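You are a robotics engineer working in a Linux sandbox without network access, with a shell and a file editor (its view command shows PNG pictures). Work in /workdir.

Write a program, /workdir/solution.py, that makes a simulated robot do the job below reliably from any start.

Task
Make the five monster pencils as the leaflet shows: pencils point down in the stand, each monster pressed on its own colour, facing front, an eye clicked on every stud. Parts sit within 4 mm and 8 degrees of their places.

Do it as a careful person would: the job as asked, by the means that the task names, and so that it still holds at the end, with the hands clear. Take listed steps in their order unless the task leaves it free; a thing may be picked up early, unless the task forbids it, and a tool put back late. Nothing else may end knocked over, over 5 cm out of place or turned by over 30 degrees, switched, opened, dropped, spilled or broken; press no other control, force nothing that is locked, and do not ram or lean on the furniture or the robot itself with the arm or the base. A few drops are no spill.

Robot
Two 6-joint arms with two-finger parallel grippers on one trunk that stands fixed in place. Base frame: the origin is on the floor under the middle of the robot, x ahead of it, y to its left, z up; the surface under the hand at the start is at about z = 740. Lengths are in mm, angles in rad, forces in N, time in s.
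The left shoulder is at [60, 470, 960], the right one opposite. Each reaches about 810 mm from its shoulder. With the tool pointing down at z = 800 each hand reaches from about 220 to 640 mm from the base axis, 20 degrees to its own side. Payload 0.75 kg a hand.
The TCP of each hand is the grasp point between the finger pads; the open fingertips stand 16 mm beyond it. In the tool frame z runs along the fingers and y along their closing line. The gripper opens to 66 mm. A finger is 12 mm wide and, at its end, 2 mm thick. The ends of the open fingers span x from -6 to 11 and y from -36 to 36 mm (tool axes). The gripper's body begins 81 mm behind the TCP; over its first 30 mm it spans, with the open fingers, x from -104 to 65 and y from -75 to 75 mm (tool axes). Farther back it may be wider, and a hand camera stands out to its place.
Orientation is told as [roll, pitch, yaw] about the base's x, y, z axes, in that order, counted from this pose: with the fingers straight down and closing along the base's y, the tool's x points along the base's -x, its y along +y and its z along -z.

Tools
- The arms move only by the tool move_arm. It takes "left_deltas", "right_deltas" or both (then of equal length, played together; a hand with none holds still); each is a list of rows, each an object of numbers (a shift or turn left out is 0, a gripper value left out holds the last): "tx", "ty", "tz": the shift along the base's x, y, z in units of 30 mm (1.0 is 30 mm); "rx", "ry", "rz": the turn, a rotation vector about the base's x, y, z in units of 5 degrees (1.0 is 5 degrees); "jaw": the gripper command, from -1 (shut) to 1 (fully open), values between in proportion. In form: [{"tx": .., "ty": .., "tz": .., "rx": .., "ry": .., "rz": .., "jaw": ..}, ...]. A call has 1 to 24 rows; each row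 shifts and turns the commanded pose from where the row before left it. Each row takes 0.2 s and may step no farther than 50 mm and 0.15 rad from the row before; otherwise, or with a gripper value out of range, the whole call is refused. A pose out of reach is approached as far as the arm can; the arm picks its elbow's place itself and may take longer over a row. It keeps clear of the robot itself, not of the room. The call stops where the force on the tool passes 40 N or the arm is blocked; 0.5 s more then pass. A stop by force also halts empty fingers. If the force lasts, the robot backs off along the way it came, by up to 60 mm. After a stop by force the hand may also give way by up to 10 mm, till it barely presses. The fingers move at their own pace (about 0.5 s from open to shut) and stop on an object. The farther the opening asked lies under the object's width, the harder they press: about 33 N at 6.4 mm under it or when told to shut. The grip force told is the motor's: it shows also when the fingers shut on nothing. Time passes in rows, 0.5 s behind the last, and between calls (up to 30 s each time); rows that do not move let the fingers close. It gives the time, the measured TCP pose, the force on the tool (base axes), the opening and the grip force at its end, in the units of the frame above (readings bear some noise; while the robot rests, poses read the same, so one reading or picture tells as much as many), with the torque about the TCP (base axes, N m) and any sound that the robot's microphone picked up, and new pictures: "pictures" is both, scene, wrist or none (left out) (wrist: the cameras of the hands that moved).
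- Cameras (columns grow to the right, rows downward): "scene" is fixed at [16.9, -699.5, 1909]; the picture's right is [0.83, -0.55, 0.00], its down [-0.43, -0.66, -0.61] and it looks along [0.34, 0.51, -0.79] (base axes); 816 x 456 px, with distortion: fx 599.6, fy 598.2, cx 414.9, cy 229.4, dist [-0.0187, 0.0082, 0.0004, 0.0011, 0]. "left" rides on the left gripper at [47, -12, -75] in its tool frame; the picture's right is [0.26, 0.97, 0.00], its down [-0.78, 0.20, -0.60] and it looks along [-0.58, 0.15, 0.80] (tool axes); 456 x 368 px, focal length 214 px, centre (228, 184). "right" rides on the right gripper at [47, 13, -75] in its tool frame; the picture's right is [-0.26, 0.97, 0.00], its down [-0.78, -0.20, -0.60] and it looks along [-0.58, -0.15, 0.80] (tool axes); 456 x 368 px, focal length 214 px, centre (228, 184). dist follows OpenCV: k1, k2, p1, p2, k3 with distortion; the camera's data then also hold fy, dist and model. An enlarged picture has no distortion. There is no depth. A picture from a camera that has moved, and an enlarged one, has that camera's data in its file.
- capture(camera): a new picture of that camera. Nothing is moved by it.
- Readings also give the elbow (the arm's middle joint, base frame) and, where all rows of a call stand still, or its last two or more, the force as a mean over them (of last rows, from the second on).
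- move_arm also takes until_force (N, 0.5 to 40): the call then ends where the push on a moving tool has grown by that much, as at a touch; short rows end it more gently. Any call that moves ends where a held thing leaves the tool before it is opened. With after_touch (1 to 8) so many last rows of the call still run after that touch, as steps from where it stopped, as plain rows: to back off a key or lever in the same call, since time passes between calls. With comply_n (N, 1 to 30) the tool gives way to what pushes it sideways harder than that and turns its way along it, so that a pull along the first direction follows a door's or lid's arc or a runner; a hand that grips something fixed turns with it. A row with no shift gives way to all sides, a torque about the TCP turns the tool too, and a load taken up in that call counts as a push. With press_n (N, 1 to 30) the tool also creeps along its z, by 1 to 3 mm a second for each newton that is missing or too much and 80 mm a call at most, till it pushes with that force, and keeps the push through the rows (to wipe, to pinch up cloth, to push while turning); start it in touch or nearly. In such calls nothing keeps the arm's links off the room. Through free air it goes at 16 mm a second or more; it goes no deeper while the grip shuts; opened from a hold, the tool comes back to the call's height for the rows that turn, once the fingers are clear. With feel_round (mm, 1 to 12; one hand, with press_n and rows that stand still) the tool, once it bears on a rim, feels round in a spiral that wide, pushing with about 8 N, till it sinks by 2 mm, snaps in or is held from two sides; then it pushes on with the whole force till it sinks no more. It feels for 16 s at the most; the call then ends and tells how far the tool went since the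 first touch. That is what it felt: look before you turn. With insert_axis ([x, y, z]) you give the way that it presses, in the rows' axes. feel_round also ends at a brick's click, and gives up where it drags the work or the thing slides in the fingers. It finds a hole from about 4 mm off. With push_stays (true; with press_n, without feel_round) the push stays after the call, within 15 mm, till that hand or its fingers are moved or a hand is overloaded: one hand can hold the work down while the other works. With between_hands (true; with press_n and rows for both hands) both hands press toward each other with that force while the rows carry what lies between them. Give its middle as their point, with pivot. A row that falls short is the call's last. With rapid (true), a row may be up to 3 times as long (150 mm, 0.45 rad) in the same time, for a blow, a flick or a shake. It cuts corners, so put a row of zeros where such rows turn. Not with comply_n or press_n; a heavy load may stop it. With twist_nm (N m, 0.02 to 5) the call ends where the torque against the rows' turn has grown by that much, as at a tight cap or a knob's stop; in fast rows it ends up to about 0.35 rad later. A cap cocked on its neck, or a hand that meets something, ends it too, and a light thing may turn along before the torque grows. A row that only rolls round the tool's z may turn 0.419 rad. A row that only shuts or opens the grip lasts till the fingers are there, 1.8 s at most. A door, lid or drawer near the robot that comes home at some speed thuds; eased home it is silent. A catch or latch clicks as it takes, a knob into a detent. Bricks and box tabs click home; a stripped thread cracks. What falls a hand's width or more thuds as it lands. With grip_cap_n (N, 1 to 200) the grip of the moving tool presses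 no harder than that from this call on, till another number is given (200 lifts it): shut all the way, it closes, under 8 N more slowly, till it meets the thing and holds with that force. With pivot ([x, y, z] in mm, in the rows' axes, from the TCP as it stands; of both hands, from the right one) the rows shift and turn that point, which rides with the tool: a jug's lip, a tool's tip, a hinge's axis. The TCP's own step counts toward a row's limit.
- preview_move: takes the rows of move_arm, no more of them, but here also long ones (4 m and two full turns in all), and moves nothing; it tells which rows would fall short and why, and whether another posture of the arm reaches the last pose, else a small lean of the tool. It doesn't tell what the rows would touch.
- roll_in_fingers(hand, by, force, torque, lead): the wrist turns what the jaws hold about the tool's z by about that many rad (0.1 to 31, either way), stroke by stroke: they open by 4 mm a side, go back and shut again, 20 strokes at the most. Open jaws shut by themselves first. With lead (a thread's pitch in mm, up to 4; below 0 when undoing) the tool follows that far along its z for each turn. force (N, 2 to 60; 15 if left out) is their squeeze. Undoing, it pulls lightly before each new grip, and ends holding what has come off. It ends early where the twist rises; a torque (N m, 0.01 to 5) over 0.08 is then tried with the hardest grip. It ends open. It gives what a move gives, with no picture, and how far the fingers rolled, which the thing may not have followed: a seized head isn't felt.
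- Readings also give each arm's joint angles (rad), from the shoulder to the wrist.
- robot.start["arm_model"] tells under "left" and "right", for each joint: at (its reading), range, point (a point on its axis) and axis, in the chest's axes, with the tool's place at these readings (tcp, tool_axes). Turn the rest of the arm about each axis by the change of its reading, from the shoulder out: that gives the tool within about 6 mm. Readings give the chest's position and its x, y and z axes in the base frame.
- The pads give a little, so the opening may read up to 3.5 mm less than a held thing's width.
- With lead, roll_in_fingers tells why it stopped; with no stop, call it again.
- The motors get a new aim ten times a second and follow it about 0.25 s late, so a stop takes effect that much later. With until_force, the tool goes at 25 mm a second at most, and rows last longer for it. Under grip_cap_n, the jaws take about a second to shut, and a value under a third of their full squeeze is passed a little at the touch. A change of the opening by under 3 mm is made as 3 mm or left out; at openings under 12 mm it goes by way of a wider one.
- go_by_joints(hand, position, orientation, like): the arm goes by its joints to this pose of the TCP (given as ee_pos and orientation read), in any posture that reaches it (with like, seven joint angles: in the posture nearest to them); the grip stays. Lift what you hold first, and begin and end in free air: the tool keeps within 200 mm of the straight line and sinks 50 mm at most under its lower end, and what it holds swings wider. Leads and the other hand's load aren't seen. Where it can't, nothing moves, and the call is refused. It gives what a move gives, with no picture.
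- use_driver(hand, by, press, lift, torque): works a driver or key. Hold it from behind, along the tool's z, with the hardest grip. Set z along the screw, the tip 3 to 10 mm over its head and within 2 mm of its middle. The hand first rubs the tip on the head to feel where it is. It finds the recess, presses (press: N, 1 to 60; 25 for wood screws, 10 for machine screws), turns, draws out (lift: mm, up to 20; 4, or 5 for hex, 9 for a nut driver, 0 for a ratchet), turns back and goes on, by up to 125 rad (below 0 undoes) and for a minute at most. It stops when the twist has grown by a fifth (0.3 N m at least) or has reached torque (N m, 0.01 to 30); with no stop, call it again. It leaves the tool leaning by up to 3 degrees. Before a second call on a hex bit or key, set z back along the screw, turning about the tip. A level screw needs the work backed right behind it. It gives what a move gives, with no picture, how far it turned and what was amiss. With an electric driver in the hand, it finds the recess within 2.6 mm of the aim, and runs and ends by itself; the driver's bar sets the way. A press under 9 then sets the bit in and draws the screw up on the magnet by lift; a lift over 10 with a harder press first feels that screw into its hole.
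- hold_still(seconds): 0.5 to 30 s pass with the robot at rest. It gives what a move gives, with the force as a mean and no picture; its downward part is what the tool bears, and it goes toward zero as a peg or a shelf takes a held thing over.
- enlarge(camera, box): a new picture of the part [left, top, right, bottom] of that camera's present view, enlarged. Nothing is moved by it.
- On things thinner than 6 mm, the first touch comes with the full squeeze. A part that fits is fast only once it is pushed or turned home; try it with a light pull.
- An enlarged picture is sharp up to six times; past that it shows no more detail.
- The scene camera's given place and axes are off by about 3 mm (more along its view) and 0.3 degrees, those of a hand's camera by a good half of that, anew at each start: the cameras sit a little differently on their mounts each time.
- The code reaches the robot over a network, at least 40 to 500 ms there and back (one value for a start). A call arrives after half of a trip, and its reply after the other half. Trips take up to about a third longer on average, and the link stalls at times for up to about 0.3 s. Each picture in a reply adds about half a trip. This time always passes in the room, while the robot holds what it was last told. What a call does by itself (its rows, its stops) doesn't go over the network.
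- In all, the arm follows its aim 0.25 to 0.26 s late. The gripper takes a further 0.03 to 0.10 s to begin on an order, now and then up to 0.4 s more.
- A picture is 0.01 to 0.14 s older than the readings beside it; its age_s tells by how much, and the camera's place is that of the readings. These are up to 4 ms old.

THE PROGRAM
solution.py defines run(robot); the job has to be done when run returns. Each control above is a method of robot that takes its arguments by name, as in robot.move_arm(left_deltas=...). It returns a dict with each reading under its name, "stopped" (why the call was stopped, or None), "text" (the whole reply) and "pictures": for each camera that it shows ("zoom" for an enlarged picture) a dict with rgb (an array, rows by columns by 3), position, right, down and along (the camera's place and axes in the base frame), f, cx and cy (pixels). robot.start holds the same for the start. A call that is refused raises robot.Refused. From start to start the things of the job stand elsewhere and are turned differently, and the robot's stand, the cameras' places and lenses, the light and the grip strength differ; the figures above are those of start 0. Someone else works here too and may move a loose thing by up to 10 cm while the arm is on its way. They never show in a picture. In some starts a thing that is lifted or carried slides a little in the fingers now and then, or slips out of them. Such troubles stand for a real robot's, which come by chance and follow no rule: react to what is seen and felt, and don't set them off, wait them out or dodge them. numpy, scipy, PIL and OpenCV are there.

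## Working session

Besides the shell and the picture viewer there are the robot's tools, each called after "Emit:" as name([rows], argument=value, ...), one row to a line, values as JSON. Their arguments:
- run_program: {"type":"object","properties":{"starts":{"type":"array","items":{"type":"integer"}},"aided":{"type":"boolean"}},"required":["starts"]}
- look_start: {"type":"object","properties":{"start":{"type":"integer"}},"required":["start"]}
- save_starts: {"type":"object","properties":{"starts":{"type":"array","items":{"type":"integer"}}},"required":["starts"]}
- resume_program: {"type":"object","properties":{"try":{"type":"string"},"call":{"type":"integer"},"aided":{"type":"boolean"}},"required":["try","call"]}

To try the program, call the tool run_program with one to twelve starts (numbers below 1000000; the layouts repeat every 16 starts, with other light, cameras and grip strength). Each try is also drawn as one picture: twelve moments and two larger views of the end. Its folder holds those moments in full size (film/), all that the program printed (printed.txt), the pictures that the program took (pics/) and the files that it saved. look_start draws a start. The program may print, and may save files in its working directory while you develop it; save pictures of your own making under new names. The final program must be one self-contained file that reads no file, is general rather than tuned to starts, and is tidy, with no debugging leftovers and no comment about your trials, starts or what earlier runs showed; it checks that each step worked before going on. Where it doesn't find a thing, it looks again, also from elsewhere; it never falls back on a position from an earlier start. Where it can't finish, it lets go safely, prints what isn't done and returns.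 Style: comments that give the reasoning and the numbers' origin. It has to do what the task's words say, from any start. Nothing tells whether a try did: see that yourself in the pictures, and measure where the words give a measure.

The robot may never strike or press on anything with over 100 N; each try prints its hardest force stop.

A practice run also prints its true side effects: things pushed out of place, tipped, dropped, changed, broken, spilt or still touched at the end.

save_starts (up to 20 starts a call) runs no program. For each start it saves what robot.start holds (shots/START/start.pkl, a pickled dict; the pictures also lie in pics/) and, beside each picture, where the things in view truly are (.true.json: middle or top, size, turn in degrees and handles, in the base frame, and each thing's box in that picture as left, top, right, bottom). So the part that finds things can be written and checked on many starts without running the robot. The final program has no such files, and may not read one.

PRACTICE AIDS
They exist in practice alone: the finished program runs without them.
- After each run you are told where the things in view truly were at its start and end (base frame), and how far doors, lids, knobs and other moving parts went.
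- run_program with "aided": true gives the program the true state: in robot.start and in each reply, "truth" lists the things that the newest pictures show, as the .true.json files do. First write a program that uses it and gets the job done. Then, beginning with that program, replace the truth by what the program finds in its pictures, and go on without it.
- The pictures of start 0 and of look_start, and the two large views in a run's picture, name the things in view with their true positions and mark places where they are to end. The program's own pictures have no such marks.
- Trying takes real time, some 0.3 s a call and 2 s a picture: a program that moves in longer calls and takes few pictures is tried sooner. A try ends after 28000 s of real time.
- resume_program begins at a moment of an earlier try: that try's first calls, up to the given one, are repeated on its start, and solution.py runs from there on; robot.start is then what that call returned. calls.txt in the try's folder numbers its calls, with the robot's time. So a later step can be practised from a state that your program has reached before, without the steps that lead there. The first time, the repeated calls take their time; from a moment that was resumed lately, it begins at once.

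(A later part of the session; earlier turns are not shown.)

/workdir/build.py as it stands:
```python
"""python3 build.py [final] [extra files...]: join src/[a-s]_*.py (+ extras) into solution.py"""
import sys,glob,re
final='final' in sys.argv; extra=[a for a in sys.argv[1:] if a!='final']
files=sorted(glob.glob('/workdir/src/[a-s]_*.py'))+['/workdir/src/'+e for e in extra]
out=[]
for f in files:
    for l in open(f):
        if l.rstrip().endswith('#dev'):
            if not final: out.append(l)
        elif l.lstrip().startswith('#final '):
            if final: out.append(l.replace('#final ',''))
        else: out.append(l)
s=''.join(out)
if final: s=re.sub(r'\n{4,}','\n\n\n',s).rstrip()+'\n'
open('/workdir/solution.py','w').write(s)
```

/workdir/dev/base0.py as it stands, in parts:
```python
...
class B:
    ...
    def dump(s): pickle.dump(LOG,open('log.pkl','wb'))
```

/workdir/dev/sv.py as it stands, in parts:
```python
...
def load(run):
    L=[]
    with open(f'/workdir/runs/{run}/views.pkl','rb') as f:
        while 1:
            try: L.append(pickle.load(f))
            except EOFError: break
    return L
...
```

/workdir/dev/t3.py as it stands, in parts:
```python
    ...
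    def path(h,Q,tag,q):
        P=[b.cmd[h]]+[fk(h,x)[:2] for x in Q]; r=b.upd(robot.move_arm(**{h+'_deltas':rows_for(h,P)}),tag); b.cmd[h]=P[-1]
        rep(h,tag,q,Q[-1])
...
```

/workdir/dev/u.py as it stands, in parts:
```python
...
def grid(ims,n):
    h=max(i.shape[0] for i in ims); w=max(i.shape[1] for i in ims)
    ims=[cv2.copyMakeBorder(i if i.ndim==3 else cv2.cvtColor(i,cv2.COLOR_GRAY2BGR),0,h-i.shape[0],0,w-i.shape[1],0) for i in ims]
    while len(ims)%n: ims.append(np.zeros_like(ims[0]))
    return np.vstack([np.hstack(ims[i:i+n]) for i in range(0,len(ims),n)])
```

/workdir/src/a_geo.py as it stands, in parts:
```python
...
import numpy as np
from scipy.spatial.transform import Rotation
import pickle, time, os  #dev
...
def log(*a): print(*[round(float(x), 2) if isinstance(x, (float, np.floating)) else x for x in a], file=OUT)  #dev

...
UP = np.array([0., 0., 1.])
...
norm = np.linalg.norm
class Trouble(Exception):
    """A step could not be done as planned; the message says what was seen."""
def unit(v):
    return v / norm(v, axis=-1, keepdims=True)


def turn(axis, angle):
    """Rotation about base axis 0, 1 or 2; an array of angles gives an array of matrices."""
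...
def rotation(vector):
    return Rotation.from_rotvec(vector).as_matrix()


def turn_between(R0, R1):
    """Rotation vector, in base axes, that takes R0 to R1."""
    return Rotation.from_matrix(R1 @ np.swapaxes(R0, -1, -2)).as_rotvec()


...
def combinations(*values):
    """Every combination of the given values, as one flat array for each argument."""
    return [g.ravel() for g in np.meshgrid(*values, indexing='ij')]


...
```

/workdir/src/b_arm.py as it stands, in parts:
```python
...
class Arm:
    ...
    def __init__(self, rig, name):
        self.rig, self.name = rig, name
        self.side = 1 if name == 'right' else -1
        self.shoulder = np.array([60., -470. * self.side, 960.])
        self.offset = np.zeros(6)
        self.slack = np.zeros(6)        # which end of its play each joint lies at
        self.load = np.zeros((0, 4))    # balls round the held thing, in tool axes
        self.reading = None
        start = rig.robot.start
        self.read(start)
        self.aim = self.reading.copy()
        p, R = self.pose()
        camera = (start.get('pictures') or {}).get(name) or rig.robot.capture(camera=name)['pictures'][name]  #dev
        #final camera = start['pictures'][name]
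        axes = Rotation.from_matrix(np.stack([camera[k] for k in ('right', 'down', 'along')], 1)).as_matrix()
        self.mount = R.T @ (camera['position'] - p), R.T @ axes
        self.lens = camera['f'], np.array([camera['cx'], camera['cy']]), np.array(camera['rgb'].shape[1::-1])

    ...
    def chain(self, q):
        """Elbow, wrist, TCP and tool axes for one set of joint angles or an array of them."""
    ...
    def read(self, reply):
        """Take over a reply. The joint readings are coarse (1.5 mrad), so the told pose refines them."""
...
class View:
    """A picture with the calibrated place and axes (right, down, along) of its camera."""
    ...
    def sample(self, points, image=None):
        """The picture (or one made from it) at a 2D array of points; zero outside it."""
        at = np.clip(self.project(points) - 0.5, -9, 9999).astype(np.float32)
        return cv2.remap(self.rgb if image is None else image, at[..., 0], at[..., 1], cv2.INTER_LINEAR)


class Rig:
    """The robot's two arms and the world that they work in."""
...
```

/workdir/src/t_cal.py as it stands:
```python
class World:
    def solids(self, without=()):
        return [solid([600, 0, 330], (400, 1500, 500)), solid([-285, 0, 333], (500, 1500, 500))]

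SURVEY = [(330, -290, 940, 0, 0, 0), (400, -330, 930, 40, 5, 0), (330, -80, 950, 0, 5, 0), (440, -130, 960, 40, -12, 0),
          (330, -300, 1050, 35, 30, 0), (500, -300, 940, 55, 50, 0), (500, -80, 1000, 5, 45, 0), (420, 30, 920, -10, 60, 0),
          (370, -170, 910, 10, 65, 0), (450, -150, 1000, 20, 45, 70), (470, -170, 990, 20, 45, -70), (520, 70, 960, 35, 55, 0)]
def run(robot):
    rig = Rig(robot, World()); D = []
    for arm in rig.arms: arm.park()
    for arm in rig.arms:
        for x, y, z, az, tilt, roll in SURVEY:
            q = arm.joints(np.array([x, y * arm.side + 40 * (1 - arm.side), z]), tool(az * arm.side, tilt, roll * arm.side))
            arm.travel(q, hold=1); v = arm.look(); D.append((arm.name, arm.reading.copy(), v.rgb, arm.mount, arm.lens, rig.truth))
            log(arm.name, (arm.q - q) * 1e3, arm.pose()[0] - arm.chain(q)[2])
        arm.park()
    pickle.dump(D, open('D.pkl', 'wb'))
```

View /tmp/a.png

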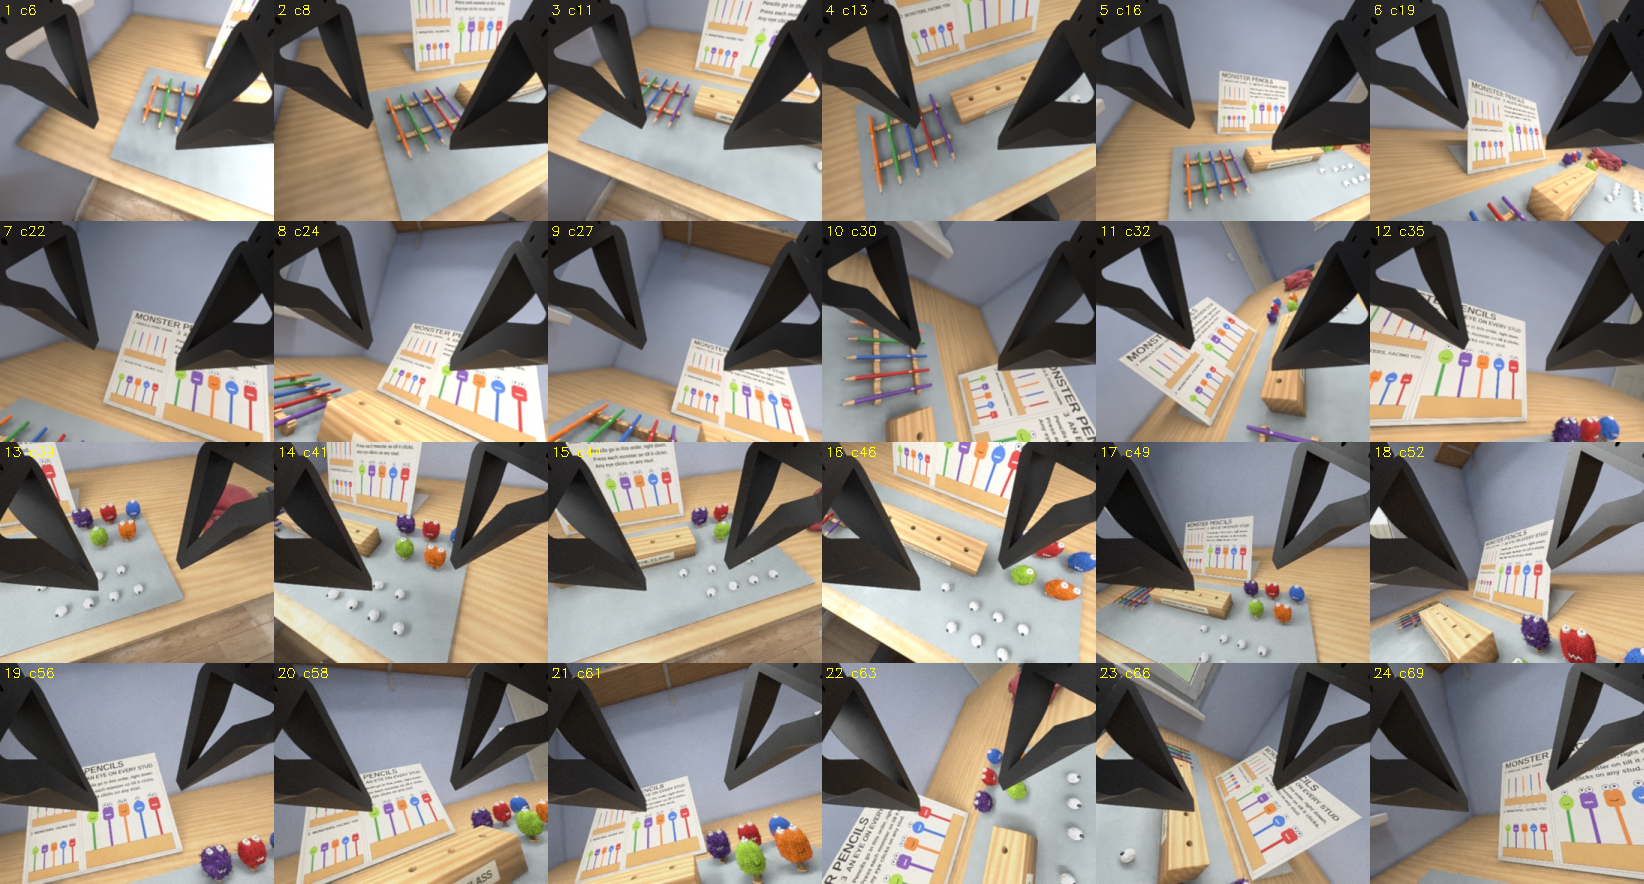

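```bash
cd /workdir && cat > src/c_cal.py <<'E'
# ---------------------------------------------------------------- calibration

# The hands lie some degrees from where they are read, because each joint's zero is off. The
# offsets, and each camera's seat on its hand, follow from marks that many pictures share.
# One sigma for each: six joints (the wrist's are the worst), the seat's shift and its turn.
DOUBTS = np.r_[np.radians([1, 1, 1, 2.5, 2.5, 2.5]), [2.5] * 3, np.radians([0.2] * 3)]


def landmarks(view):
    """SIFT marks of a picture, as rays in the camera's axes; the dark fingers are left out."""
    grey = cv2.resize(cv2.cvtColor(view.rgb, cv2.COLOR_RGB2GRAY), None, fx=2, fy=2, interpolation=cv2.INTER_CUBIC)
    smooth = cv2.medianBlur(grey, 9)
    bright = (cv2.erode(smooth, np.ones((7, 7))) > 0.35 * np.percentile(smooth, 75)).astype(np.uint8)
    marks, words = cv2.SIFT_create(1500, contrastThreshold=0.02).detectAndCompute(grey, bright)
    if len(marks) < 2:
        return np.zeros((0, 3)), np.zeros((0, 128), np.float32)
    pixels = (np.array([m.pt for m in marks]) + 0.25) / 2
    return view.rays(pixels) @ view.axes, np.sqrt(words / (words.sum(1, keepdims=True) + 1e-6))


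def shared_marks(views):
    """For each sighting of a mark that three pictures or more show: its picture, mark and ray."""
    rays, words = zip(*map(landmarks, views))
    first = np.cumsum([0] + [len(r) for r in rays])
    links = []
    for i, j in itertools.combinations(range(len(views)), 2):
        if min(len(rays[i]), len(rays[j])) < 12:
            continue
        likeness = words[i] @ words[j].T
        best, second = -np.partition(-likeness, 1, axis=1)[:, :2].T
        a = np.flatnonzero(1 - best < 0.62 * (1 - second))      # Lowe's ratio of 0.79, squared
        b = likeness[a].argmax(1)
        plane = unit(np.cross(views[j].place - views[i].place, rays[i][a] @ views[i].axes.T))
        near = np.abs((plane * (rays[j][b] @ views[j].axes.T)).sum(1)) < 0.17
        a, b = a[near], b[near]
        if len(a) < 12:
            continue
        flat = [r[:, :2] / r[:, 2:] for r in (rays[i][a], rays[j][b])]
        fits = cv2.findEssentialMat(*flat, np.eye(3), cv2.RANSAC, 0.999, 0.8 / views[i].f)[1]
        if fits is not None and fits.sum() >= 12:
            links.append(np.c_[first[i] + a, first[j] + b][fits[:, 0] > 0])
    if not links:
        raise Trouble('the pictures share no marks')
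    links = np.concatenate(links)
    graph = coo_matrix((np.ones(len(links)), links.T), (first[-1],) * 2)
    mark = connected_components(graph, directed=False)[1]
    picture = np.repeat(np.arange(len(views)), np.diff(first))
    sightings = np.bincount(mark)
    pictures = np.bincount(np.unique(np.c_[mark, picture], axis=0)[:, 0])
    keep = ((pictures >= 3) & (sightings <= 1.3 * pictures))[mark]
    return picture[keep], np.unique(mark[keep], return_inverse=True)[1], np.concatenate(rays)[keep]


def crossing(places, rays, weights=1., group=None):
    """The point nearest to all rays; with `group`, one point for each group of them."""
    across = (np.eye(3) - rays[:, :, None] * rays[:, None]) * np.reshape(weights, (-1, 1, 1))
    terms = np.concatenate([across, across @ places[:, :, None]], 2).reshape(len(rays), 12)
    index = np.zeros(len(rays), int) if group is None else group
    sums = np.stack([np.bincount(index, column) for column in terms.T], 1).reshape(-1, 3, 4)
    points = np.linalg.solve(sums[..., :3] + 1e-12 * np.eye(3), sums[..., 3:])[..., 0]
    return points[0] if group is None else points


def calibrate(rig, shots):
    """Fit joint offsets and camera seats to (arm, reading, view) shots, and set the views right."""
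    views = [view for _, _, view in shots]
    picture, mark, seen = shared_marks(views)

    def seat(arm, x):
        x = x.reshape(2, 12)[rig.arms.index(arm)] * DOUBTS
        return x[:6], (arm.told_mount[0] + x[6:9], rotation(x[9:]) @ arm.told_mount[1])

    def cameras(x):
        places, axes = [], []
        for arm, reading, _ in shots:
            offset, mount = seat(arm, x)
            _, _, p, R = arm.chain(reading + offset)
            places.append(p + R @ mount[0])
            axes.append(R @ mount[1])
        return np.array(places), np.array(axes)

    def misses(x, weights):
        """How far, in pixels, each ray passes its mark, and how far away the mark is."""
        places, axes = (a[picture] for a in cameras(x))
        rays = (axes @ seen[..., None])[..., 0]
        to_mark = crossing(places, rays, weights, mark)[mark] - places
        return 214 * (unit(to_mark) - rays), norm(to_mark, axis=1)

    x, weights = np.zeros(24), np.ones(len(mark))
    for scale in np.r_[np.geomspace(12, 0.5, 12), [0.5] * 6]:     # wrong matches fade out gradually
        miss, far = misses(x, weights)
        trust = 1 / (1 + (norm(miss, axis=1) / scale) ** 2) ** 2 + 1e-6
        weights = trust * (400 / np.maximum(far, 100)) ** 2
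        miss = misses(x, weights)[0]
        root = np.sqrt(trust)[:, None] / (2 * scale)
        J = np.stack([((misses(x + step, weights)[0] - miss) * root).ravel() for step in 1e-3 * np.eye(24)], 1) / 1e-3
        x -= np.linalg.solve(J.T @ J + np.eye(24), J.T @ (miss * root).ravel() + x)
    doubt = np.sqrt(np.diag(np.linalg.inv(J.T @ J + np.eye(24)))).reshape(2, 12) * DOUBTS
    log('calibrated', len(mark), (trust > .25).mean(), np.median(norm(miss, axis=1)), np.bincount(picture, trust > .25).astype(int))  #dev
    for arm, d in zip(rig.arms, doubt): o, m = seat(arm, x); log(' ', arm.name, np.degrees(o) * 10, m[0], np.degrees(turn_between(arm.told_mount[1], m[1])) * 10, 'doubt', np.degrees(d[:6]) * 10, d[6:9])  #dev
    for arm in rig.arms:
        arm.offset, arm.mount = seat(arm, x)
    for view, place, axes in zip(views, *cameras(x)):
        view.place, view.axes = place, axes
    return (trust > 0.25).sum() > 500 and doubt[:, :6].max() < np.radians(0.4)


E
python3 - <<'E'
s=open('/workdir/src/a_geo.py').read()
s=s.replace("from scipy.spatial.transform","from scipy.sparse import coo_matrix\nfrom scipy.sparse.csgraph import connected_components\nfrom scipy.spatial.transform")
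open('/workdir/src/a_geo.py','w').write(s)
s=open('/workdir/src/b_arm.py').read()
s=s.replace("self.mount = R.T @ (camera['position'] - p), R.T @ axes","self.mount = self.told_mount = R.T @ (camera['position'] - p), R.T @ axes")
open('/workdir/src/b_arm.py','w').write(s)
E
cat > dev/off.py <<'E'
"""offline: load a survey run and calibrate"""
import os,sys,pickle; os.environ['LOGF']='/dev/stdout'; exec(open('/workdir/solution.py').read())
sys.path.insert(0,'/workdir/dev'); from u import grid
class FakeRobot:
    def __init__(s,n): s.start=pickle.load(open(f'/workdir/shots/{n%16}/start.pkl','rb'))
def survey_of(run):
    D=pickle.load(open(f'/workdir/runs/{run}/D.pkl','rb')); rig=Rig(FakeRobot(int(run.split('start')[1])),World()); shots=[]
    for name,reading,rgb,mount,lens,truth in D:
        arm=rig.arms[name=='right']; arm.mount=arm.told_mount=mount; arm.lens=lens; arm.reading=reading
        v=arm.view(dict(rgb=rgb,f=lens[0],cx=lens[1][0],cy=lens[1][1])); v.truth=truth; shots.append((arm,reading,v))
    return rig,shots
E
python3 build.py t_cal.py; cat > /tmp/t.py <<'E'
exec(open('/workdir/dev/off.py').read())
for r in ('020_start0','020_start4','020_start6','020_start8'):
    rig,shots=survey_of(r); t=time.time(); print(rig.arms[0].mount[0],rig.arms[1].mount[0],calibrate(rig,shots),time.time()-t,flush=True)
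E
python3 /tmp/t.py | cat
```

```text
calibrated 2983 0.66 0.25 [ 10  67  69  27  86  83 113  73  69  95 104 124   9  63  75  20  86  75 177 113  92 102 125  98]
  left [-8.4 -0.5  2.2 16.1 16.8 23.4] [ 48.3 -14.  -77.8] [-0.3 -0.1 -0.2] doubt [0.5 0.9 0.8 0.2 0.3 2.1] [0.5 0.6 0.6]
  right [-0.3  2.  -1.8  8.2  7.6  7.1] [ 48.3  14.4 -76.2] [-0.3 -1.2 -0.1] doubt [0.5 0.8 0.7 0.3 0.3 2.1] [0.4 0.6 0.6]
[ 46.7 -14.1 -75.8] [ 47.7  12.4 -76.1] True 13.263892650604248
calibrated 2386 0.68 0.19 [ 23  49  87  24  72  48 144 136  73 116  83  32   5  55  94  19  46  36  87 102  29  90  72 111]
  left [-15.7  -2.8  -4.4  31.   10.1  18.1] [ 46.9 -13.8 -73.3] [-0.4 -0.3 -0.1] doubt [0.6 1.1 0.8 0.2 0.4 2.1] [0.4 0.5 0.6]
  right [  2.9  -4.7   2.2   0.6 -18.3 -31.1] [ 47.3  11.7 -74.5] [ 0.3 -0.6 -0.2] doubt [0.5 1.  0.9 0.3 0.4 2.1] [0.5 0.7 0.7]
[ 46.1 -12.3 -75.7] [ 47.2  12.2 -75.8] True 17.91829776763916
calibrated 3103 0.73 0.18 [  5  69  70  55  78  73 149 117  81  88  95 134  68  54 174  31  86  49 203 180 119 145  89  59]
  left [-6.3 -0.4  0.8 10.9 20.  20.4] [ 48.8 -12.8 -76.3] [ 0.3 -0.1 -0.1] doubt [0.4 0.8 0.7 0.2 0.3 2.1] [0.4 0.5 0.5]
  right [ 12.3  -0.3   2.3 -25.2  -3.5 -69. ] [ 44.2  10.7 -70. ] [-0.  -0.1 -0.4] doubt [0.4 0.8 0.6 0.2 0.3 2. ] [0.3 0.5 0.5]
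[ 47.3 -11.4 -76. ] [ 46.7  12.3 -75.7] True 13.752377033233643
calibrated 2851 0.69 0.21 [ 11  48  42  25  91  66 115 113  94 104  77  98  43  83 136  33  79  33 179 102  84 187  57  60]
  left [ -8.1  -1.2   2.5  12.7  13.1 -18.9] [ 48.1 -11.3 -74.2] [-1.  -2.1 -0. ] doubt [0.5 0.9 0.8 0.2 0.3 2.1] [0.5 0.6 0.7]
  right [ 21.4   5.   -3.3 -48.3  -8.5  22.4] [ 47.5  12.7 -76.7] [-0.4 -0.3  0.1] doubt [0.6 0.9 0.7 0.3 0.4 2.1] [0.4 0.6 0.6]
[ 47.3 -13.7 -75.9] [ 47.4  12.4 -75.6] True 16.501724243164062
```

```bash
cd /workdir && cat > /tmp/t.py <<'E'
exec(open('/workdir/dev/off.py').read())
for r in ('020_start0','020_start4','020_start6','020_start8'):
    rig,shots=survey_of(r); calibrate(rig,shots)
    pickle.dump([(a.name,v.__dict__) for a,_,v in shots],open(f'/tmp/{r}.pkl','wb'))
E
python3 /tmp/t.py >/dev/null
cat >> dev/off.py <<'E'
def mk(d):
    v=View.__new__(View); v.__dict__.update(d); return v
def views_of(r): return [mk(d) for n,d in pickle.load(open(f'/tmp/{r}.pkl','rb'))]
def loadv(run):
    L=[]
    with open(f'/workdir/runs/{run}/views.pkl','rb') as f:
        while 1:
            try: L.append(mk(pickle.load(f)))
            except EOFError: break
    return L
def patch(v,c,half,n=120):
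    z=unit(c-v.place); x=unit(np.cross(z,UP)); y=np.cross(z,x); g=np.linspace(-half,half,n)
    return v.sample(c+g[None,:,None]*x+g[:,None,None]*y)
def save(ims,n,f='/tmp/a.png'): cv2.imwrite(f,grid([np.ascontiguousarray(i[...,::-1]) if i.ndim==3 else i for i in ims],n))
E
cat > /tmp/t.py <<'E'
exec(open('/workdir/dev/off.py').read())
ims=[]
for r in ('020_start0','020_start4','020_start6','020_start8'):
    V=views_of(r); T=[t for v in V for t in v.truth if 'eye' in t['name']]; C=np.unique([t['centre'] for t in T],axis=0)
    for c in C[[3,-1]]:
        for k in (2,3,4,5,10,12,13,14,15,16,21,22):
            im=patch(V[k],c,16,128).copy(); cv2.drawMarker(im,(64,64),(255,0,0),0,8); cv2.circle(im,(64,64),38,(255,0,0)); ims.append(im)
save(ims,12)
E
python3 /tmp/t.py
```

```text
(no output)
```

View /tmp/a.png

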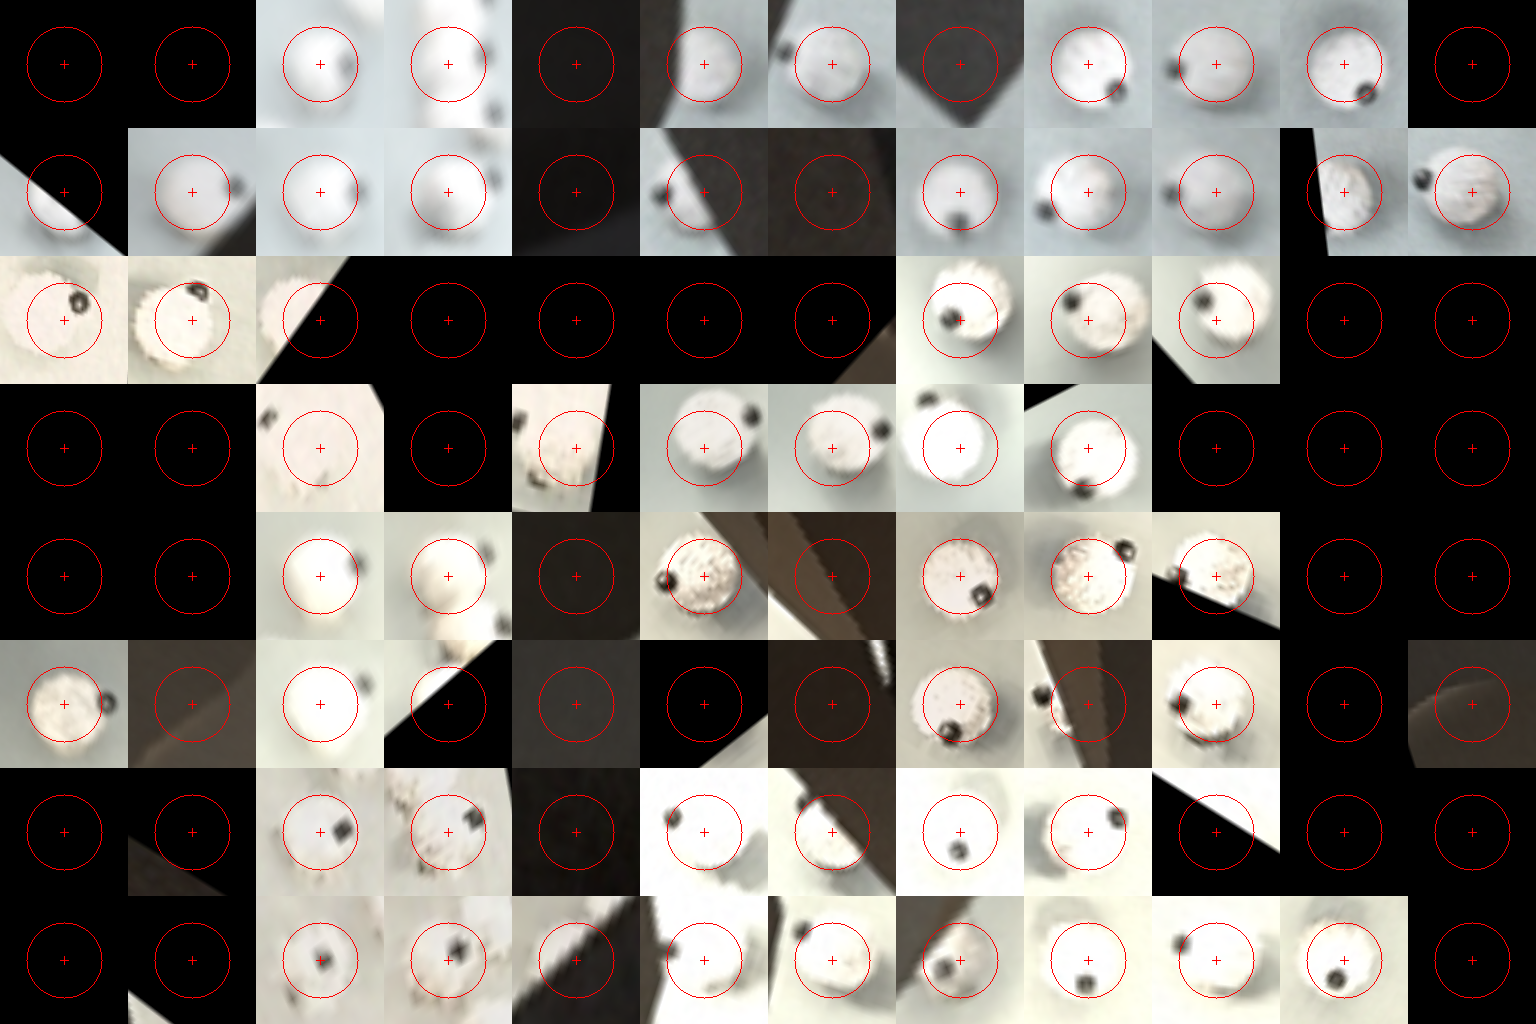

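```bash
cd /workdir && python3 - <<'E'
import pickle,numpy as np
for n in range(16):
    s=pickle.load(open(f'shots/{n}/start.pkl','rb'))
    print(n,[(k,sorted(set(p)-{'rgb','position','right','down','along','f','cx','cy'}),round(p['f'],1),p['cx'],p['cy']) for k,p in s['pictures'].items() if k!='scene'],s['chest position'])
E
ls runs/020_start4/pics | head -5; cat runs/020_start4/pics/*left.json | head -40
```

```text
0 [('right', ['age_s'], 214.5, 228.0, 184.0), ('left', ['age_s'], 214.5, 228.0, 184.0)] [0.0, 0.1, 960.1]
1 [('right', ['age_s'], 214.5, 228.0, 184.0), ('left', ['age_s'], 214.5, 228.0, 184.0)] [-0.0, -0.0, 960.1]
2 [('right', ['age_s'], 214.5, 228.0, 184.0), ('left', ['age_s'], 214.5, 228.0, 184.0)] [0.1, -0.1, 960.2]
3 [('right', ['age_s'], 214.5, 228.0, 184.0), ('left', ['age_s'], 214.5, 228.0, 184.0)] [0.0, 0.0, 960.1]
4 [('right', ['age_s'], 214.5, 228.0, 184.0), ('left', ['age_s'], 214.5, 228.0, 184.0)] [0.0, 0.1, 960.0]
5 [('right', ['age_s'], 214.5, 228.0, 184.0), ('left', ['age_s'], 214.5, 228.0, 184.0)] [-0.1, 0.0, 960.1]
6 [('right', ['age_s'], 214.5, 228.0, 184.0), ('left', ['age_s'], 214.5, 228.0, 184.0)] [-0.1, 0.0, 960.0]
7 [('right', ['age_s'], 214.5, 228.0, 184.0), ('left', ['age_s'], 214.5, 228.0, 184.0)] [-0.1, -0.1, 959.9]
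8 [('right', ['age_s'], 214.5, 228.0, 184.0), ('left', ['age_s'], 214.5, 228.0, 184.0)] [-0.1, -0.2, 960.1]
9 [('right', ['age_s'], 214.5, 228.0, 184.0), ('left', ['age_s'], 214.5, 228.0, 184.0)] [-0.1, 0.2, 960.1]
10 [('right', ['age_s'], 214.5, 228.0, 184.0), ('left', ['age_s'], 214.5, 228.0, 184.0)] [-0.1, -0.1, 959.9]
11 [('right', ['age_s'], 214.5, 228.0, 184.0), ('left', ['age_s'], 214.5, 228.0, 184.0)] [-0.0, -0.1, 960.0]
12 [('right', ['age_s'], 214.5, 228.0, 184.0), ('left', ['age_s'], 214.5, 228.0, 184.0)] [-0.1, 0.0, 959.9]
13 [('right', ['age_s'], 214.5, 228.0, 184.0), ('left', ['age_s'], 214.5, 228.0, 184.0)] [-0.0, -0.1, 960.0]
14 [('right', ['age_s'], 214.5, 228.0, 184.0), ('left', ['age_s'], 214.5, 228.0, 184.0)] [-0.0, 0.0, 960.0]
15 [('right', ['age_s'], 214.5, 228.0, 184.0), ('left', ['age_s'], 214.5, 228.0, 184.0)] [0.1, -0.0, 960.0]
000_left.json
000_left.png
000_right.json
000_right.png
000_scene.json
{"position": [278.7, 417.0, 1163.0], "right": [-0.257, 0.9664, 0.0021], "down": [0.781, 0.2064, 0.5894], "along": [0.5692, 0.153, -0.8079], "f": 214.5, "cx": 228.0, "cy": 184.0, "age_s": 0.106}{"position": [282.6, 357.2, 1016.8], "right": [-0.2583, 0.966, -0.0081], "down": [0.7666, 0.21, 0.6068], "along": [0.5879, 0.1505, -0.7948], "f": 214.5, "cx": 228.0, "cy": 184.0, "age_s": 0.124}{"position": [351.8, 435.8, 1003.7], "right": [0.4236, 0.9055, -0.0262], "down": [0.6824, -0.3, 0.6666], "along": [0.5958, -0.3003, -0.7449], "f": 214.5, "cx": 228.0, "cy": 184.0, "age_s": 0.132}{"position": [276.7, 148.9, 1024.1], "right": [-0.2524, 0.9673, -0.0242], "down": [0.7147, 0.2032, 0.6692], "along": [0.6522, 0.1517, -0.7427], "f": 214.5, "cx": 228.0, "cy": 184.0, "age_s": 0.106}{"position": [409.0, 220.4, 1043.6], "right": [0.4303, 0.9017, 0.0418], "down": [0.8088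, -0.4057, 0.4258], "along": [0.4009, -0.1495, -0.9039], "f": 214.5, "cx": 228.0, "cy": 184.0, "age_s": 0.111}{"position": [257.8, 415.9, 1097.8], "right": [0.3754, 0.918, -0.1271], "down": [0.4023, -0.0378, 0.9148], "along": [0.835, -0.3945, -0.3835], "f": 214.5, "cx": 228.0, "cy": 184.0, "age_s": 0.133}{"position": [440.3, 446.0, 953.2], "right": [0.6971, 0.6886, -0.1998], "down": [0.1876, 0.0938, 0.9778], "along": [0.692, -0.7191, -0.0637], "f": 214.5, "cx": 228.0, "cy": 184.0, "age_s": 0.115}{"position": [414.3, 154.1, 1022.0], "right": [-0.0917, 0.9785, -0.1847], "down": [0.1382, 0.1962, 0.9708], "along": [0.9862, 0.0634, -0.1531], "f": 214.5, "cx": 228.0, "cy": 184.0, "age_s": 0.118}{"position": [334.9, 22.9, 915.4], "right": [-0.2906, 0.9309, -0.2214], "down": [-0.1665, 0.1787, 0.9697], "along": [0.9422, 0.3186, 0.1031], "f": 214.5, "cx": 228.0, "cy": 184.0, "age_s": 0.12}{"position": [282.1, 252.5, 904.9], "right": [0.0659, 0.9684, -0.2402], "down": [-0.1831, 0.2484, 0.9512], "along": [0.9809, -0.0187, 0.1937], "f": 214.5, "cx": 228.0, "cy": 184.0, "age_s": 0.129}{"position": [380.3, 201.5, 1054.8], "right": [-0.6288, 0.3207, -0.7083], "down": [-0.0898, 0.8749, 0.4759], "along": [0.7723, 0.3628, -0.5214], "f": 214.5, "cx": 228.0, "cy": 184.0, "age_s": 0.132}{"position": [415.3, 314.8, 1022.7], "right": [0.7513, 0.3374, 0.5672], "down": [-0.3104, -0.5777, 0.7549], "along": [0.5824, -0.7432, -0.3293], "f": 214.5, "cx": 228.0, "cy": 184.0, "age_s": 0.117}{"position": [440.1, 50.4, 963.0], "right": [0.4372, 0.8735, -0.2143], "down": [0.0786, 0.2003, 0.9765], "along": [0.896, -0.4438, 0.0189], "f": 214.5, "cx": 228.0, "cy": 184.0, "age_s": 0.124}
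```

```bash
cd /workdir && cat > /tmp/t.py <<'E'
exec(open('/workdir/dev/off.py').read())
for r in ('020_start0','020_start4','020_start6','020_start8'):
    rig,shots=survey_of(r); t=time.time(); pickle.dump(shared_marks([s[2] for s in shots]),open(f'/tmp/{r}_m.pkl','wb')); print(time.time()-t)
E
python3 /tmp/t.py | cat
cat > /tmp/t.py <<'E'
src=open('/workdir/dev/off.py').read(); exec(src)
import inspect
cs=open('/workdir/src/c_cal.py').read()
cs=cs.replace("    doubt = np.sqrt","    globals().update(G=dict(locals()))\n    doubt = np.sqrt").replace("        x -= np.linalg","        print(round(scale,1),(trust>.25).mean().round(2),x.round(1))\n        x -= np.linalg")
exec(cs)
for r in ('020_start4',):
    rig,shots=survey_of(r); shared_marks=lambda v:pickle.load(open(f'/tmp/{r}_m.pkl','rb')); calibrate(rig,shots)
    e=norm(G['miss'],axis=1)
    for k in range(24): m=G['picture']==k; print(k,m.sum(),np.percentile(e[m],[25,50,75])*10, np.median(G['far'][m]))
E
python3 /tmp/t.py | cat
```

```text
13.626129627227783
18.8167781829834
13.56234622001648
16.574087142944336
calibrated 2386 0.68 0.19 [ 23  49  87  24  72  48 144 136  73 116  83  32   5  55  94  19  46  36  87 102  29  90  72 111]
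  left [-15.7  -2.8  -4.4  31.   10.1  18.1] [ 46.9 -13.8 -73.3] [-0.4 -0.3 -0.1] doubt [0.6 1.1 0.8 0.2 0.4 2.1] [0.4 0.5 0.6]
  right [  2.9  -4.7   2.2   0.6 -18.3 -31.1] [ 47.3  11.7 -74.5] [ 0.3 -0.6 -0.2] doubt [0.5 1.  0.9 0.3 0.4 2.1] [0.5 0.7 0.7]
12.0 0.68 [0. 0. 0. 0. 0. 0. 0. 0. 0. 0. 0. 0. 0. 0. 0. 0. 0. 0. 0. 0. 0. 0. 0. 0.]
9.0 0.78 [-0.6 -0.1 -0.3  1.   0.2  0.5  0.1 -0.   0.1  0.1  0.1 -0.  -0.  -0.2  0.   0.  -0.5 -0.9  0.1 -0.1 -0.1  0.  -0.  -0.1]
6.7 0.79 [-0.9 -0.1 -0.4  1.2  0.3  0.7  0.1 -0.1  0.2  0.1  0.1 -0.   0.1 -0.3  0.1  0.  -0.6 -1.1  0.  -0.1 -0.1  0.1 -0.  -0.1]
5.0 0.78 [-1.1 -0.2 -0.4  1.2  0.4  0.7  0.1 -0.2  0.3  0.1  0.1 -0.   0.1 -0.4  0.2  0.  -0.7 -1.2 -0.  -0.2 -0.1  0.1 -0.  -0.1]
3.8 0.78 [-1.3 -0.2 -0.5  1.2  0.4  0.7  0.1 -0.2  0.4  0.2  0.1 -0.   0.2 -0.4  0.2  0.  -0.7 -1.2 -0.1 -0.2 -0.   0.1 -0.  -0.1]
2.8 0.78 [-1.4 -0.2 -0.5  1.2  0.4  0.7  0.1 -0.3  0.5  0.2  0.2 -0.   0.2 -0.4  0.2  0.  -0.7 -1.2 -0.1 -0.2  0.   0.1 -0.  -0.1]
2.1 0.77 [-1.5 -0.2 -0.5  1.2  0.4  0.7  0.1 -0.3  0.6  0.1  0.1 -0.   0.3 -0.4  0.2  0.  -0.7 -1.2 -0.1 -0.2  0.1  0.1 -0.  -0.1]
1.6 0.77 [-1.5 -0.2 -0.5  1.2  0.4  0.7  0.2 -0.4  0.7  0.1  0.1 -0.   0.3 -0.4  0.2  0.  -0.7 -1.2 -0.1 -0.2  0.2  0.1 -0.  -0.1]
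1.2 0.76 [-1.5 -0.2 -0.5  1.2  0.4  0.7  0.2 -0.4  0.8  0.   0.  -0.   0.3 -0.4  0.2  0.  -0.7 -1.2 -0.1 -0.2  0.3  0.1 -0.1 -0.1]
0.9 0.75 [-1.5 -0.2 -0.5  1.2  0.4  0.7  0.2 -0.5  0.8 -0.  -0.  -0.   0.3 -0.4  0.2  0.  -0.7 -1.2 -0.1 -0.2  0.4  0.1 -0.1 -0.1]
0.7 0.73 [-1.6 -0.3 -0.4  1.2  0.4  0.7  0.3 -0.5  0.9 -0.1 -0.1 -0.   0.3 -0.4  0.2  0.  -0.7 -1.2 -0.  -0.2  0.4  0.1 -0.2 -0.1]
0.5 0.69 [-1.6 -0.3 -0.4  1.2  0.4  0.7  0.3 -0.6  1.  -0.2 -0.1 -0.   0.3 -0.5  0.2  0.  -0.7 -1.2 -0.  -0.2  0.5  0.1 -0.2 -0.1]
0.5 0.69 [-1.6 -0.3 -0.4  1.2  0.4  0.7  0.3 -0.6  1.  -0.2 -0.2 -0.   0.3 -0.5  0.2  0.  -0.7 -1.2  0.  -0.2  0.5  0.1 -0.3 -0.1]
0.5 0.69 [-1.6 -0.3 -0.4  1.2  0.4  0.7  0.3 -0.6  1.  -0.2 -0.2 -0.   0.3 -0.5  0.2  0.  -0.7 -1.2  0.  -0.2  0.5  0.1 -0.3 -0.1]
0.5 0.69 [-1.6 -0.3 -0.4  1.2  0.4  0.7  0.3 -0.6  1.  -0.2 -0.2 -0.   0.3 -0.5  0.2  0.  -0.7 -1.2  0.  -0.2  0.5  0.1 -0.3 -0.1]
0.5 0.68 [-1.6 -0.3 -0.4  1.2  0.4  0.7  0.3 -0.6  1.  -0.2 -0.2 -0.   0.3 -0.5  0.2  0.  -0.7 -1.2  0.  -0.2  0.5  0.1 -0.3 -0.1]
0.5 0.68 [-1.6 -0.3 -0.4  1.2  0.4  0.7  0.3 -0.6  1.  -0.2 -0.2 -0.   0.3 -0.5  0.2  0.  -0.7 -1.2  0.  -0.2  0.5  0.1 -0.3 -0.1]
0.5 0.68 [-1.6 -0.3 -0.4  1.2  0.4  0.7  0.3 -0.6  1.  -0.2 -0.2 -0.   0.3 -0.5  0.2  0.  -0.7 -1.2  0.  -0.2  0.5  0.1 -0.3 -0.1]
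0 36 [  1.4   2.4 204.4] 414.44305933253946
1 85 [ 0.9  2.3 60.6] 439.2643995011077
2 123 [ 0.7  1.5 59.5] 452.7791122687087
3 43 [  1.5   2.7 270.8] 345.26633359920214
4 109 [1.1 2.3 8.6] 543.5787284534351
5 81 [  0.9   2.3 107. ] 387.4335727376355
6 187 [0.8 1.6 4. ] 334.9641249590455
7 174 [0.9 1.6 3.8] 427.28249721869986
8 125 [  1.2   2.9 181.7] 455.5739134653673
9 153 [0.6 1.3 4.1] 367.7453792679352
10 118 [0.8 1.6 7.7] 357.6064726072234
11 65 [  1.8   7.4 348.5] 297.50754310370485
12 6 [0.9 1.8 3.6] 340.0900295013185
13 80 [0.9 1.8 8.1] 573.4486889015985
14 142 [ 0.9  2.1 11. ] 501.29797661286364
15 41 [  1.7   7.2 142.1] 406.4712472407952
16 83 [1.9 4.5 7.9] 652.2198932480223
17 57 [ 1.2  3.7 15.2] 522.1954401428944
18 119 [0.8 1.4 7. ] 383.3460701061015
19 136 [1.  1.7 5. ] 420.26927654330956
20 50 [ 1.5  3.  16.9] 521.6276419655776
21 122 [0.7 1.4 5.3] 430.0823117620305
22 95 [0.9 1.5 4.6] 467.01520705783395
23 156 [ 0.8  1.8 10.4] 330.8216571199658
```

```bash
cd /workdir && cat > /tmp/t.py <<'E'
exec(open('/workdir/dev/off.py').read())
np.set_printoptions(precision=1)
for r in ('020_start0','020_start4','020_start6','020_start8'):
    V=views_of(r); T={tuple(t['centre']):t for v in V for t in v.truth if 'eye' in t['name']}; print(r)
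    for c,t in T.items():
        a=np.radians(t['yaw']-90); d=np.array([np.cos(a),np.sin(a),0]); P=np.array(c)+8.5*d+[0,0,2]; O=[];Rr=[];K=[]
        for k,v in enumerate(V):
            if norm(v.place-P)>400: continue
            g=patch(v,P,16,64).astype(np.float32).mean(2)
            if np.percentile(g,10)<90: continue
            D=cv2.GaussianBlur(g,(0,0),8)-cv2.GaussianBlur(g,(0,0),3); i,j=np.unravel_index(D.argmax(),D.shape)
            if D.max()<20: continue
            z=unit(P-v.place); x=unit(np.cross(z,UP)); y=np.cross(z,x); gg=np.linspace(-16,16,64); O.append(v.place); Rr.append(unit(P+gg[j]*x+gg[i]*y-v.place)); K.append(k)
        if len(O)<3: continue
        O=np.array(O);Rr=np.array(Rr); X=crossing(O,Rr); print(np.array(c),X-P,K,norm(np.cross(X-O,Rr),axis=1))
E
python3 /tmp/t.py | cat
```

```text
020_start0
[ 442. -101.  758.] [-3.5  1.6  3.3] [14, 15, 22] [0.3 0.5 0.4]
[ 432. -172.  758.] [-11.8   5.3  16. ] [14, 15, 21] [2.1 8.6 9.8]
[ 432. -223.  758.] [-2.5  1.   3.1] [15, 16, 21] [0.1 0.  0.1]
[ 432. -276.  758.] [-2.4  1.6  2.9] [12, 13, 15, 16, 21] [0.1 0.1 0.3 0.1 0.2]
[ 377. -145.  758.] [2.  1.2 5.5] [12, 13, 14, 15] [ 5.4 14.6  5.5  4.1]
[ 377. -199.  758.] [-2.6  1.6  3.5] [12, 13, 14, 15] [0.3 0.4 0.3 0.3]
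020_start4
[332.  30. 758.] [4.6 1.5 6.6] [3, 14, 15] [0.6 0.4 0.4]
[332. -22. 758.] [-2.3  0.5 18.1] [3, 14, 15] [13.4  4.3  9.5]
[336. -62. 758.] [4.4 2.4 6.6] [12, 13, 14, 15] [0.1 0.3 0.4 0.1]
[ 348. -141.  758.] [4.4 1.6 6.3] [12, 13, 14, 15] [0.2 0.1 0.1 0.1]
020_start6
[371. -70. 758.] [-7.6  1.  11.7] [12, 14, 15] [8.2 2.1 6.4]
[ 382. -123.  758.] [-2.5 -0.3  4.7] [12, 14, 15] [0.2 0.  0.3]
[ 382. -176.  758.] [-1.9  0.3  3.8] [12, 14, 15] [0.2 0.2 0.2]
[327. -99. 758.] [-7.6 -5.7 19.5] [12, 14, 15] [4.9 8.2 8.1]
020_start8
[ 443. -112.  758.] [-0.4  1.3  3.3] [14, 15, 21] [0.1 0.2 0.1]
[ 445. -237.  758.] [1.7 0.9 3.7] [15, 16, 21] [0.2 0.4 0.4]
[ 432. -276.  758.] [2.1 1.2 3.3] [12, 13, 14, 15] [0.5 0.4 0.3 0.5]
[ 377. -145.  758.] [ 0.7 -0.   3.4] [12, 14, 15] [0.3 0.3 0. ]
[ 377. -199.  758.] [1.6 1.1 3.4] [12, 13, 14] [0.4 0.5 0.2]
[ 377. -250.  758.] [2.1 1.  3. ] [12, 13, 14] [0.5 0.4 0.3]
[ 377. -302.  758.] [2.5 0.6 3. ] [12, 13, 14] [0.2 0.2 0.3]
```

```bash
cd /workdir && cat > /tmp/ba2.py <<'E'
exec(open('/workdir/dev/off.py').read())
def pupil_obs(V):
    T={tuple(t['centre']):t for v in V for t in v.truth if 'eye' in t['name']}; out=[]
    for c,t in T.items():
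        a=np.radians(t['yaw']-90); d=np.array([np.cos(a),np.sin(a),0]); P=np.array(c)+8.5*d+[0,0,5]; O=[];Rr=[];K=[]
        for k,v in enumerate(V):
            if norm(v.place-P)>400: continue
            g=patch(v,P,16,64).astype(np.float32).mean(2)
            if np.percentile(g,10)<90: continue
            D=cv2.GaussianBlur(g,(0,0),8)-cv2.GaussianBlur(g,(0,0),3); i,j=np.unravel_index(D.argmax(),D.shape)
            if D.max()<20: continue
            z=unit(P-v.place); x=unit(np.cross(z,UP)); y=np.cross(z,x); gg=np.linspace(-16,16,64); O.append(v.place); Rr.append(unit(P+gg[j]*x+gg[i]*y-v.place)); K.append(k)
        if len(O)<3: continue
        O=np.array(O);Rr=np.array(Rr); X=crossing(O,Rr)
        if norm(np.cross(X-O,Rr),axis=1).max()<1: out.append((P,K,np.array([r@V[k].axes for r,k in zip(Rr,K)])))
    return out
def grav(arm,q):
    # torque proxies: derivative of heights
    h=lambda q:(lambda e,w,p,R:np.array([e[2]*1.0+w[2]*.8+(p-120*R[:,2])[2]*.9]))(*arm.chain(q))[0]
    return np.array([(h(q+1e-4*np.eye(6)[i])-h(q))/1e-4 for i in range(6)])
def fit(r,extra):
    rig,shots=survey_of(r); picture,mark,seen=pickle.load(open(f'/tmp/{r}_m.pkl','rb')); PO=pupil_obs(views_of(r))
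    S=np.r_[DOUBTS,[2*('f' in extra)],[2*('c' in extra)]*2,np.array([2e-5,2e-5,1e-4,1e-4])*('g' in extra),[3*('b' in extra)]*3,[.01*('t' in extra)]*2,[.01*('k' in extra)]]; n=len(S)
    G=[grav(a,q) for a,q,_ in shots]; side=np.array([a.name=='right' for a,_,_ in shots])*1
    def cameras(x):
        P=[];A=[];X=x.reshape(2,n)*S
        for (arm,q,_),g,s in zip(shots,G,side):
            y=X[s]; o=y[:6].copy(); o[1:5]+=y[15:19]*g[1:5]; _,_,p,R=arm.chain(q+o); T=rotation(np.r_[y[22:24],0])
            P.append(T@(p+R@(arm.told_mount[0]+y[6:9])-arm.shoulder)+arm.shoulder+y[19:22]); A.append(T@R@rotation(y[9:12])@arm.told_mount[1])
        return np.array(P),np.array(A)
    def rr(x,seen,picture):
        y=(x.reshape(2,n)*S)[side[picture]]; fl=seen[:,:2]/seen[:,2:]; fl=(fl*(214+y[:,12:13])+y[:,13:15])/214; fl=fl*(1+y[:,24:25]*(fl**2).sum(1,keepdims=True)); P,A=cameras(x)
        return P[picture],(A[picture]@unit(np.c_[fl,np.ones(len(fl))])[...,None])[...,0]
    def misses(x,w):
        places,rays=rr(x,seen,picture); to=crossing(places,rays,w,mark)[mark]-places; return 214*(unit(to)-rays),norm(to,axis=1)
    x,w=np.zeros(2*n),np.ones(len(mark))
    for scale in np.r_[np.geomspace(12,.5,10),[.5]*4]:
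        miss,far=misses(x,w); trust=1/(1+(norm(miss,axis=1)/scale)**2)**2+1e-6; w=trust*(400/np.maximum(far,100))**2; miss=misses(x,w)[0]; root=np.sqrt(trust)[:,None]/(KK*scale)
        J=np.stack([((misses(x+s,w)[0]-miss)*root).ravel() if S[i%n] else 0*miss.ravel() for i,s in enumerate(1e-3*np.eye(2*n))],1)/1e-3
        x-=np.linalg.solve(J.T@J+np.eye(2*n),J.T@(miss*root).ravel()+x)
    e=norm(miss,axis=1)**2; E=np.mean([crossing(*rr(x,s,np.array(K)))-P for P,K,s in PO],0)
    print(r,extra,'cost',round((e/(e+.25)).sum(),1),'err',E,x.reshape(2,n)[:,12:][:,S[12:]>0].ravel(),flush=True)
for KK in (2,.5):
  for r in ('020_start0','020_start4','020_start6','020_start8'):
    for ex in (('','f','c','g','b','t','k') if KK==.5 else ('',)): fit(r,ex)
E
python3 /tmp/ba2.py | cat
```

```text
020_start0  cost 1139.7 err [-2.7  1.5  0.2] []
020_start4  cost 856.5 err [4.5 1.3 4. ] []
020_start6  cost 977.0 err [-2.1  0.1  1.3] []
020_start8  cost 1008.7 err [1.5 0.8 0.2] []
020_start0  cost 1140.1 err [-2.8  1.6  0.1] []
020_start0 f cost 1140.0 err [-2.7  1.7  0.1] [0.1 0.2]
020_start0 c cost 1133.7 err [-2.8  2.   0.2] [ 0.1  0.3 -0.1 -0.2]
020_start0 g cost 1117.7 err [-2.4  1.6  0.1] [ 0.  -0.1  0.4  0.3  0.  -0.2 -0.1 -0. ]
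020_start0 b cost 1127.5 err [-2.9  0.6 -1.3] [ 0.1  0.4  1.  -0.1 -0.4 -1. ]
020_start0 t cost 1121.8 err [-3.   1.4 -0.3] [-0.4 -0.3 -0.1  0.3]
020_start0 k cost 1138.6 err [-2.7  1.6  0.1] [-0.   0.2]
020_start4  cost 858.1 err [4.5 1.3 3.7] []
020_start4 f cost 859.0 err [4.5 1.4 3.7] [ 0.1 -0. ]
020_start4 c cost 855.8 err [4.5 1.4 3.8] [ 0.1  0.1  0.1 -0.1]
020_start4 g cost 855.1 err [4.6 1.4 3.5] [ 0.   0.1 -0.   0.1  0.  -0.2 -0.1 -0. ]
020_start4 b cost 853.0 err [3.5 0.2 3. ] [ 0.3  0.6  0.6 -0.3 -0.6 -0.6]
020_start4 t cost 855.1 err [4.6 0.3 4.1] [-0.4  0.  -0.4 -0. ]
020_start4 k cost 857.9 err [4.5 1.3 3.6] [ 0.  -0.1]
020_start6  cost 974.5 err [-2.1  0.2  1.1] []
020_start6 f cost 973.5 err [-2.2  0.2  1.1] [-0.2 -0.1]
020_start6 c cost 973.2 err [-2.   0.1  1. ] [ 0.  -0.3 -0.  -0.1]
020_start6 g cost 959.7 err [-2.4  0.3  0.6] [-0.   0.2 -0.2  0.   0.   0.1 -0.1 -0.1]
020_start6 b cost 975.4 err [-2.5 -0.6  1.1] [ 0.3  0.1  0.  -0.3 -0.1 -0. ]
020_start6 t cost 962.8 err [-1.5 -0.8  0.9] [ 0.   0.3 -0.6 -0.3]
020_start6 k cost 974.7 err [-2.1  0.2  1.1] [0.1 0.1]
020_start8  cost 1006.0 err [1.5 0.9 0.3] []
020_start8 f cost 1002.0 err [1.6 0.8 0.3] [-0.5  0.1]
020_start8 c cost 998.4 err [1.6 1.2 0.5] [ 0.2  0.3  0.2 -0.2]
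020_start8 g cost 977.7 err [1.2 1.  0.2] [-0.   0.2  0.3  0.2 -0.   0.4 -0.4 -0.3]
020_start8 b cost 989.3 err [ 1.5 -0.  -1.7] [ 0.5 -0.1  1.3 -0.5  0.1 -1.3]
020_start8 t cost 970.6 err [ 1.5 -0.2  0.5] [-0.1 -0.5 -0.8  0.5]
020_start8 k cost 1004.9 err [1.5 0.9 0.3] [ 0.1 -0. ]
```

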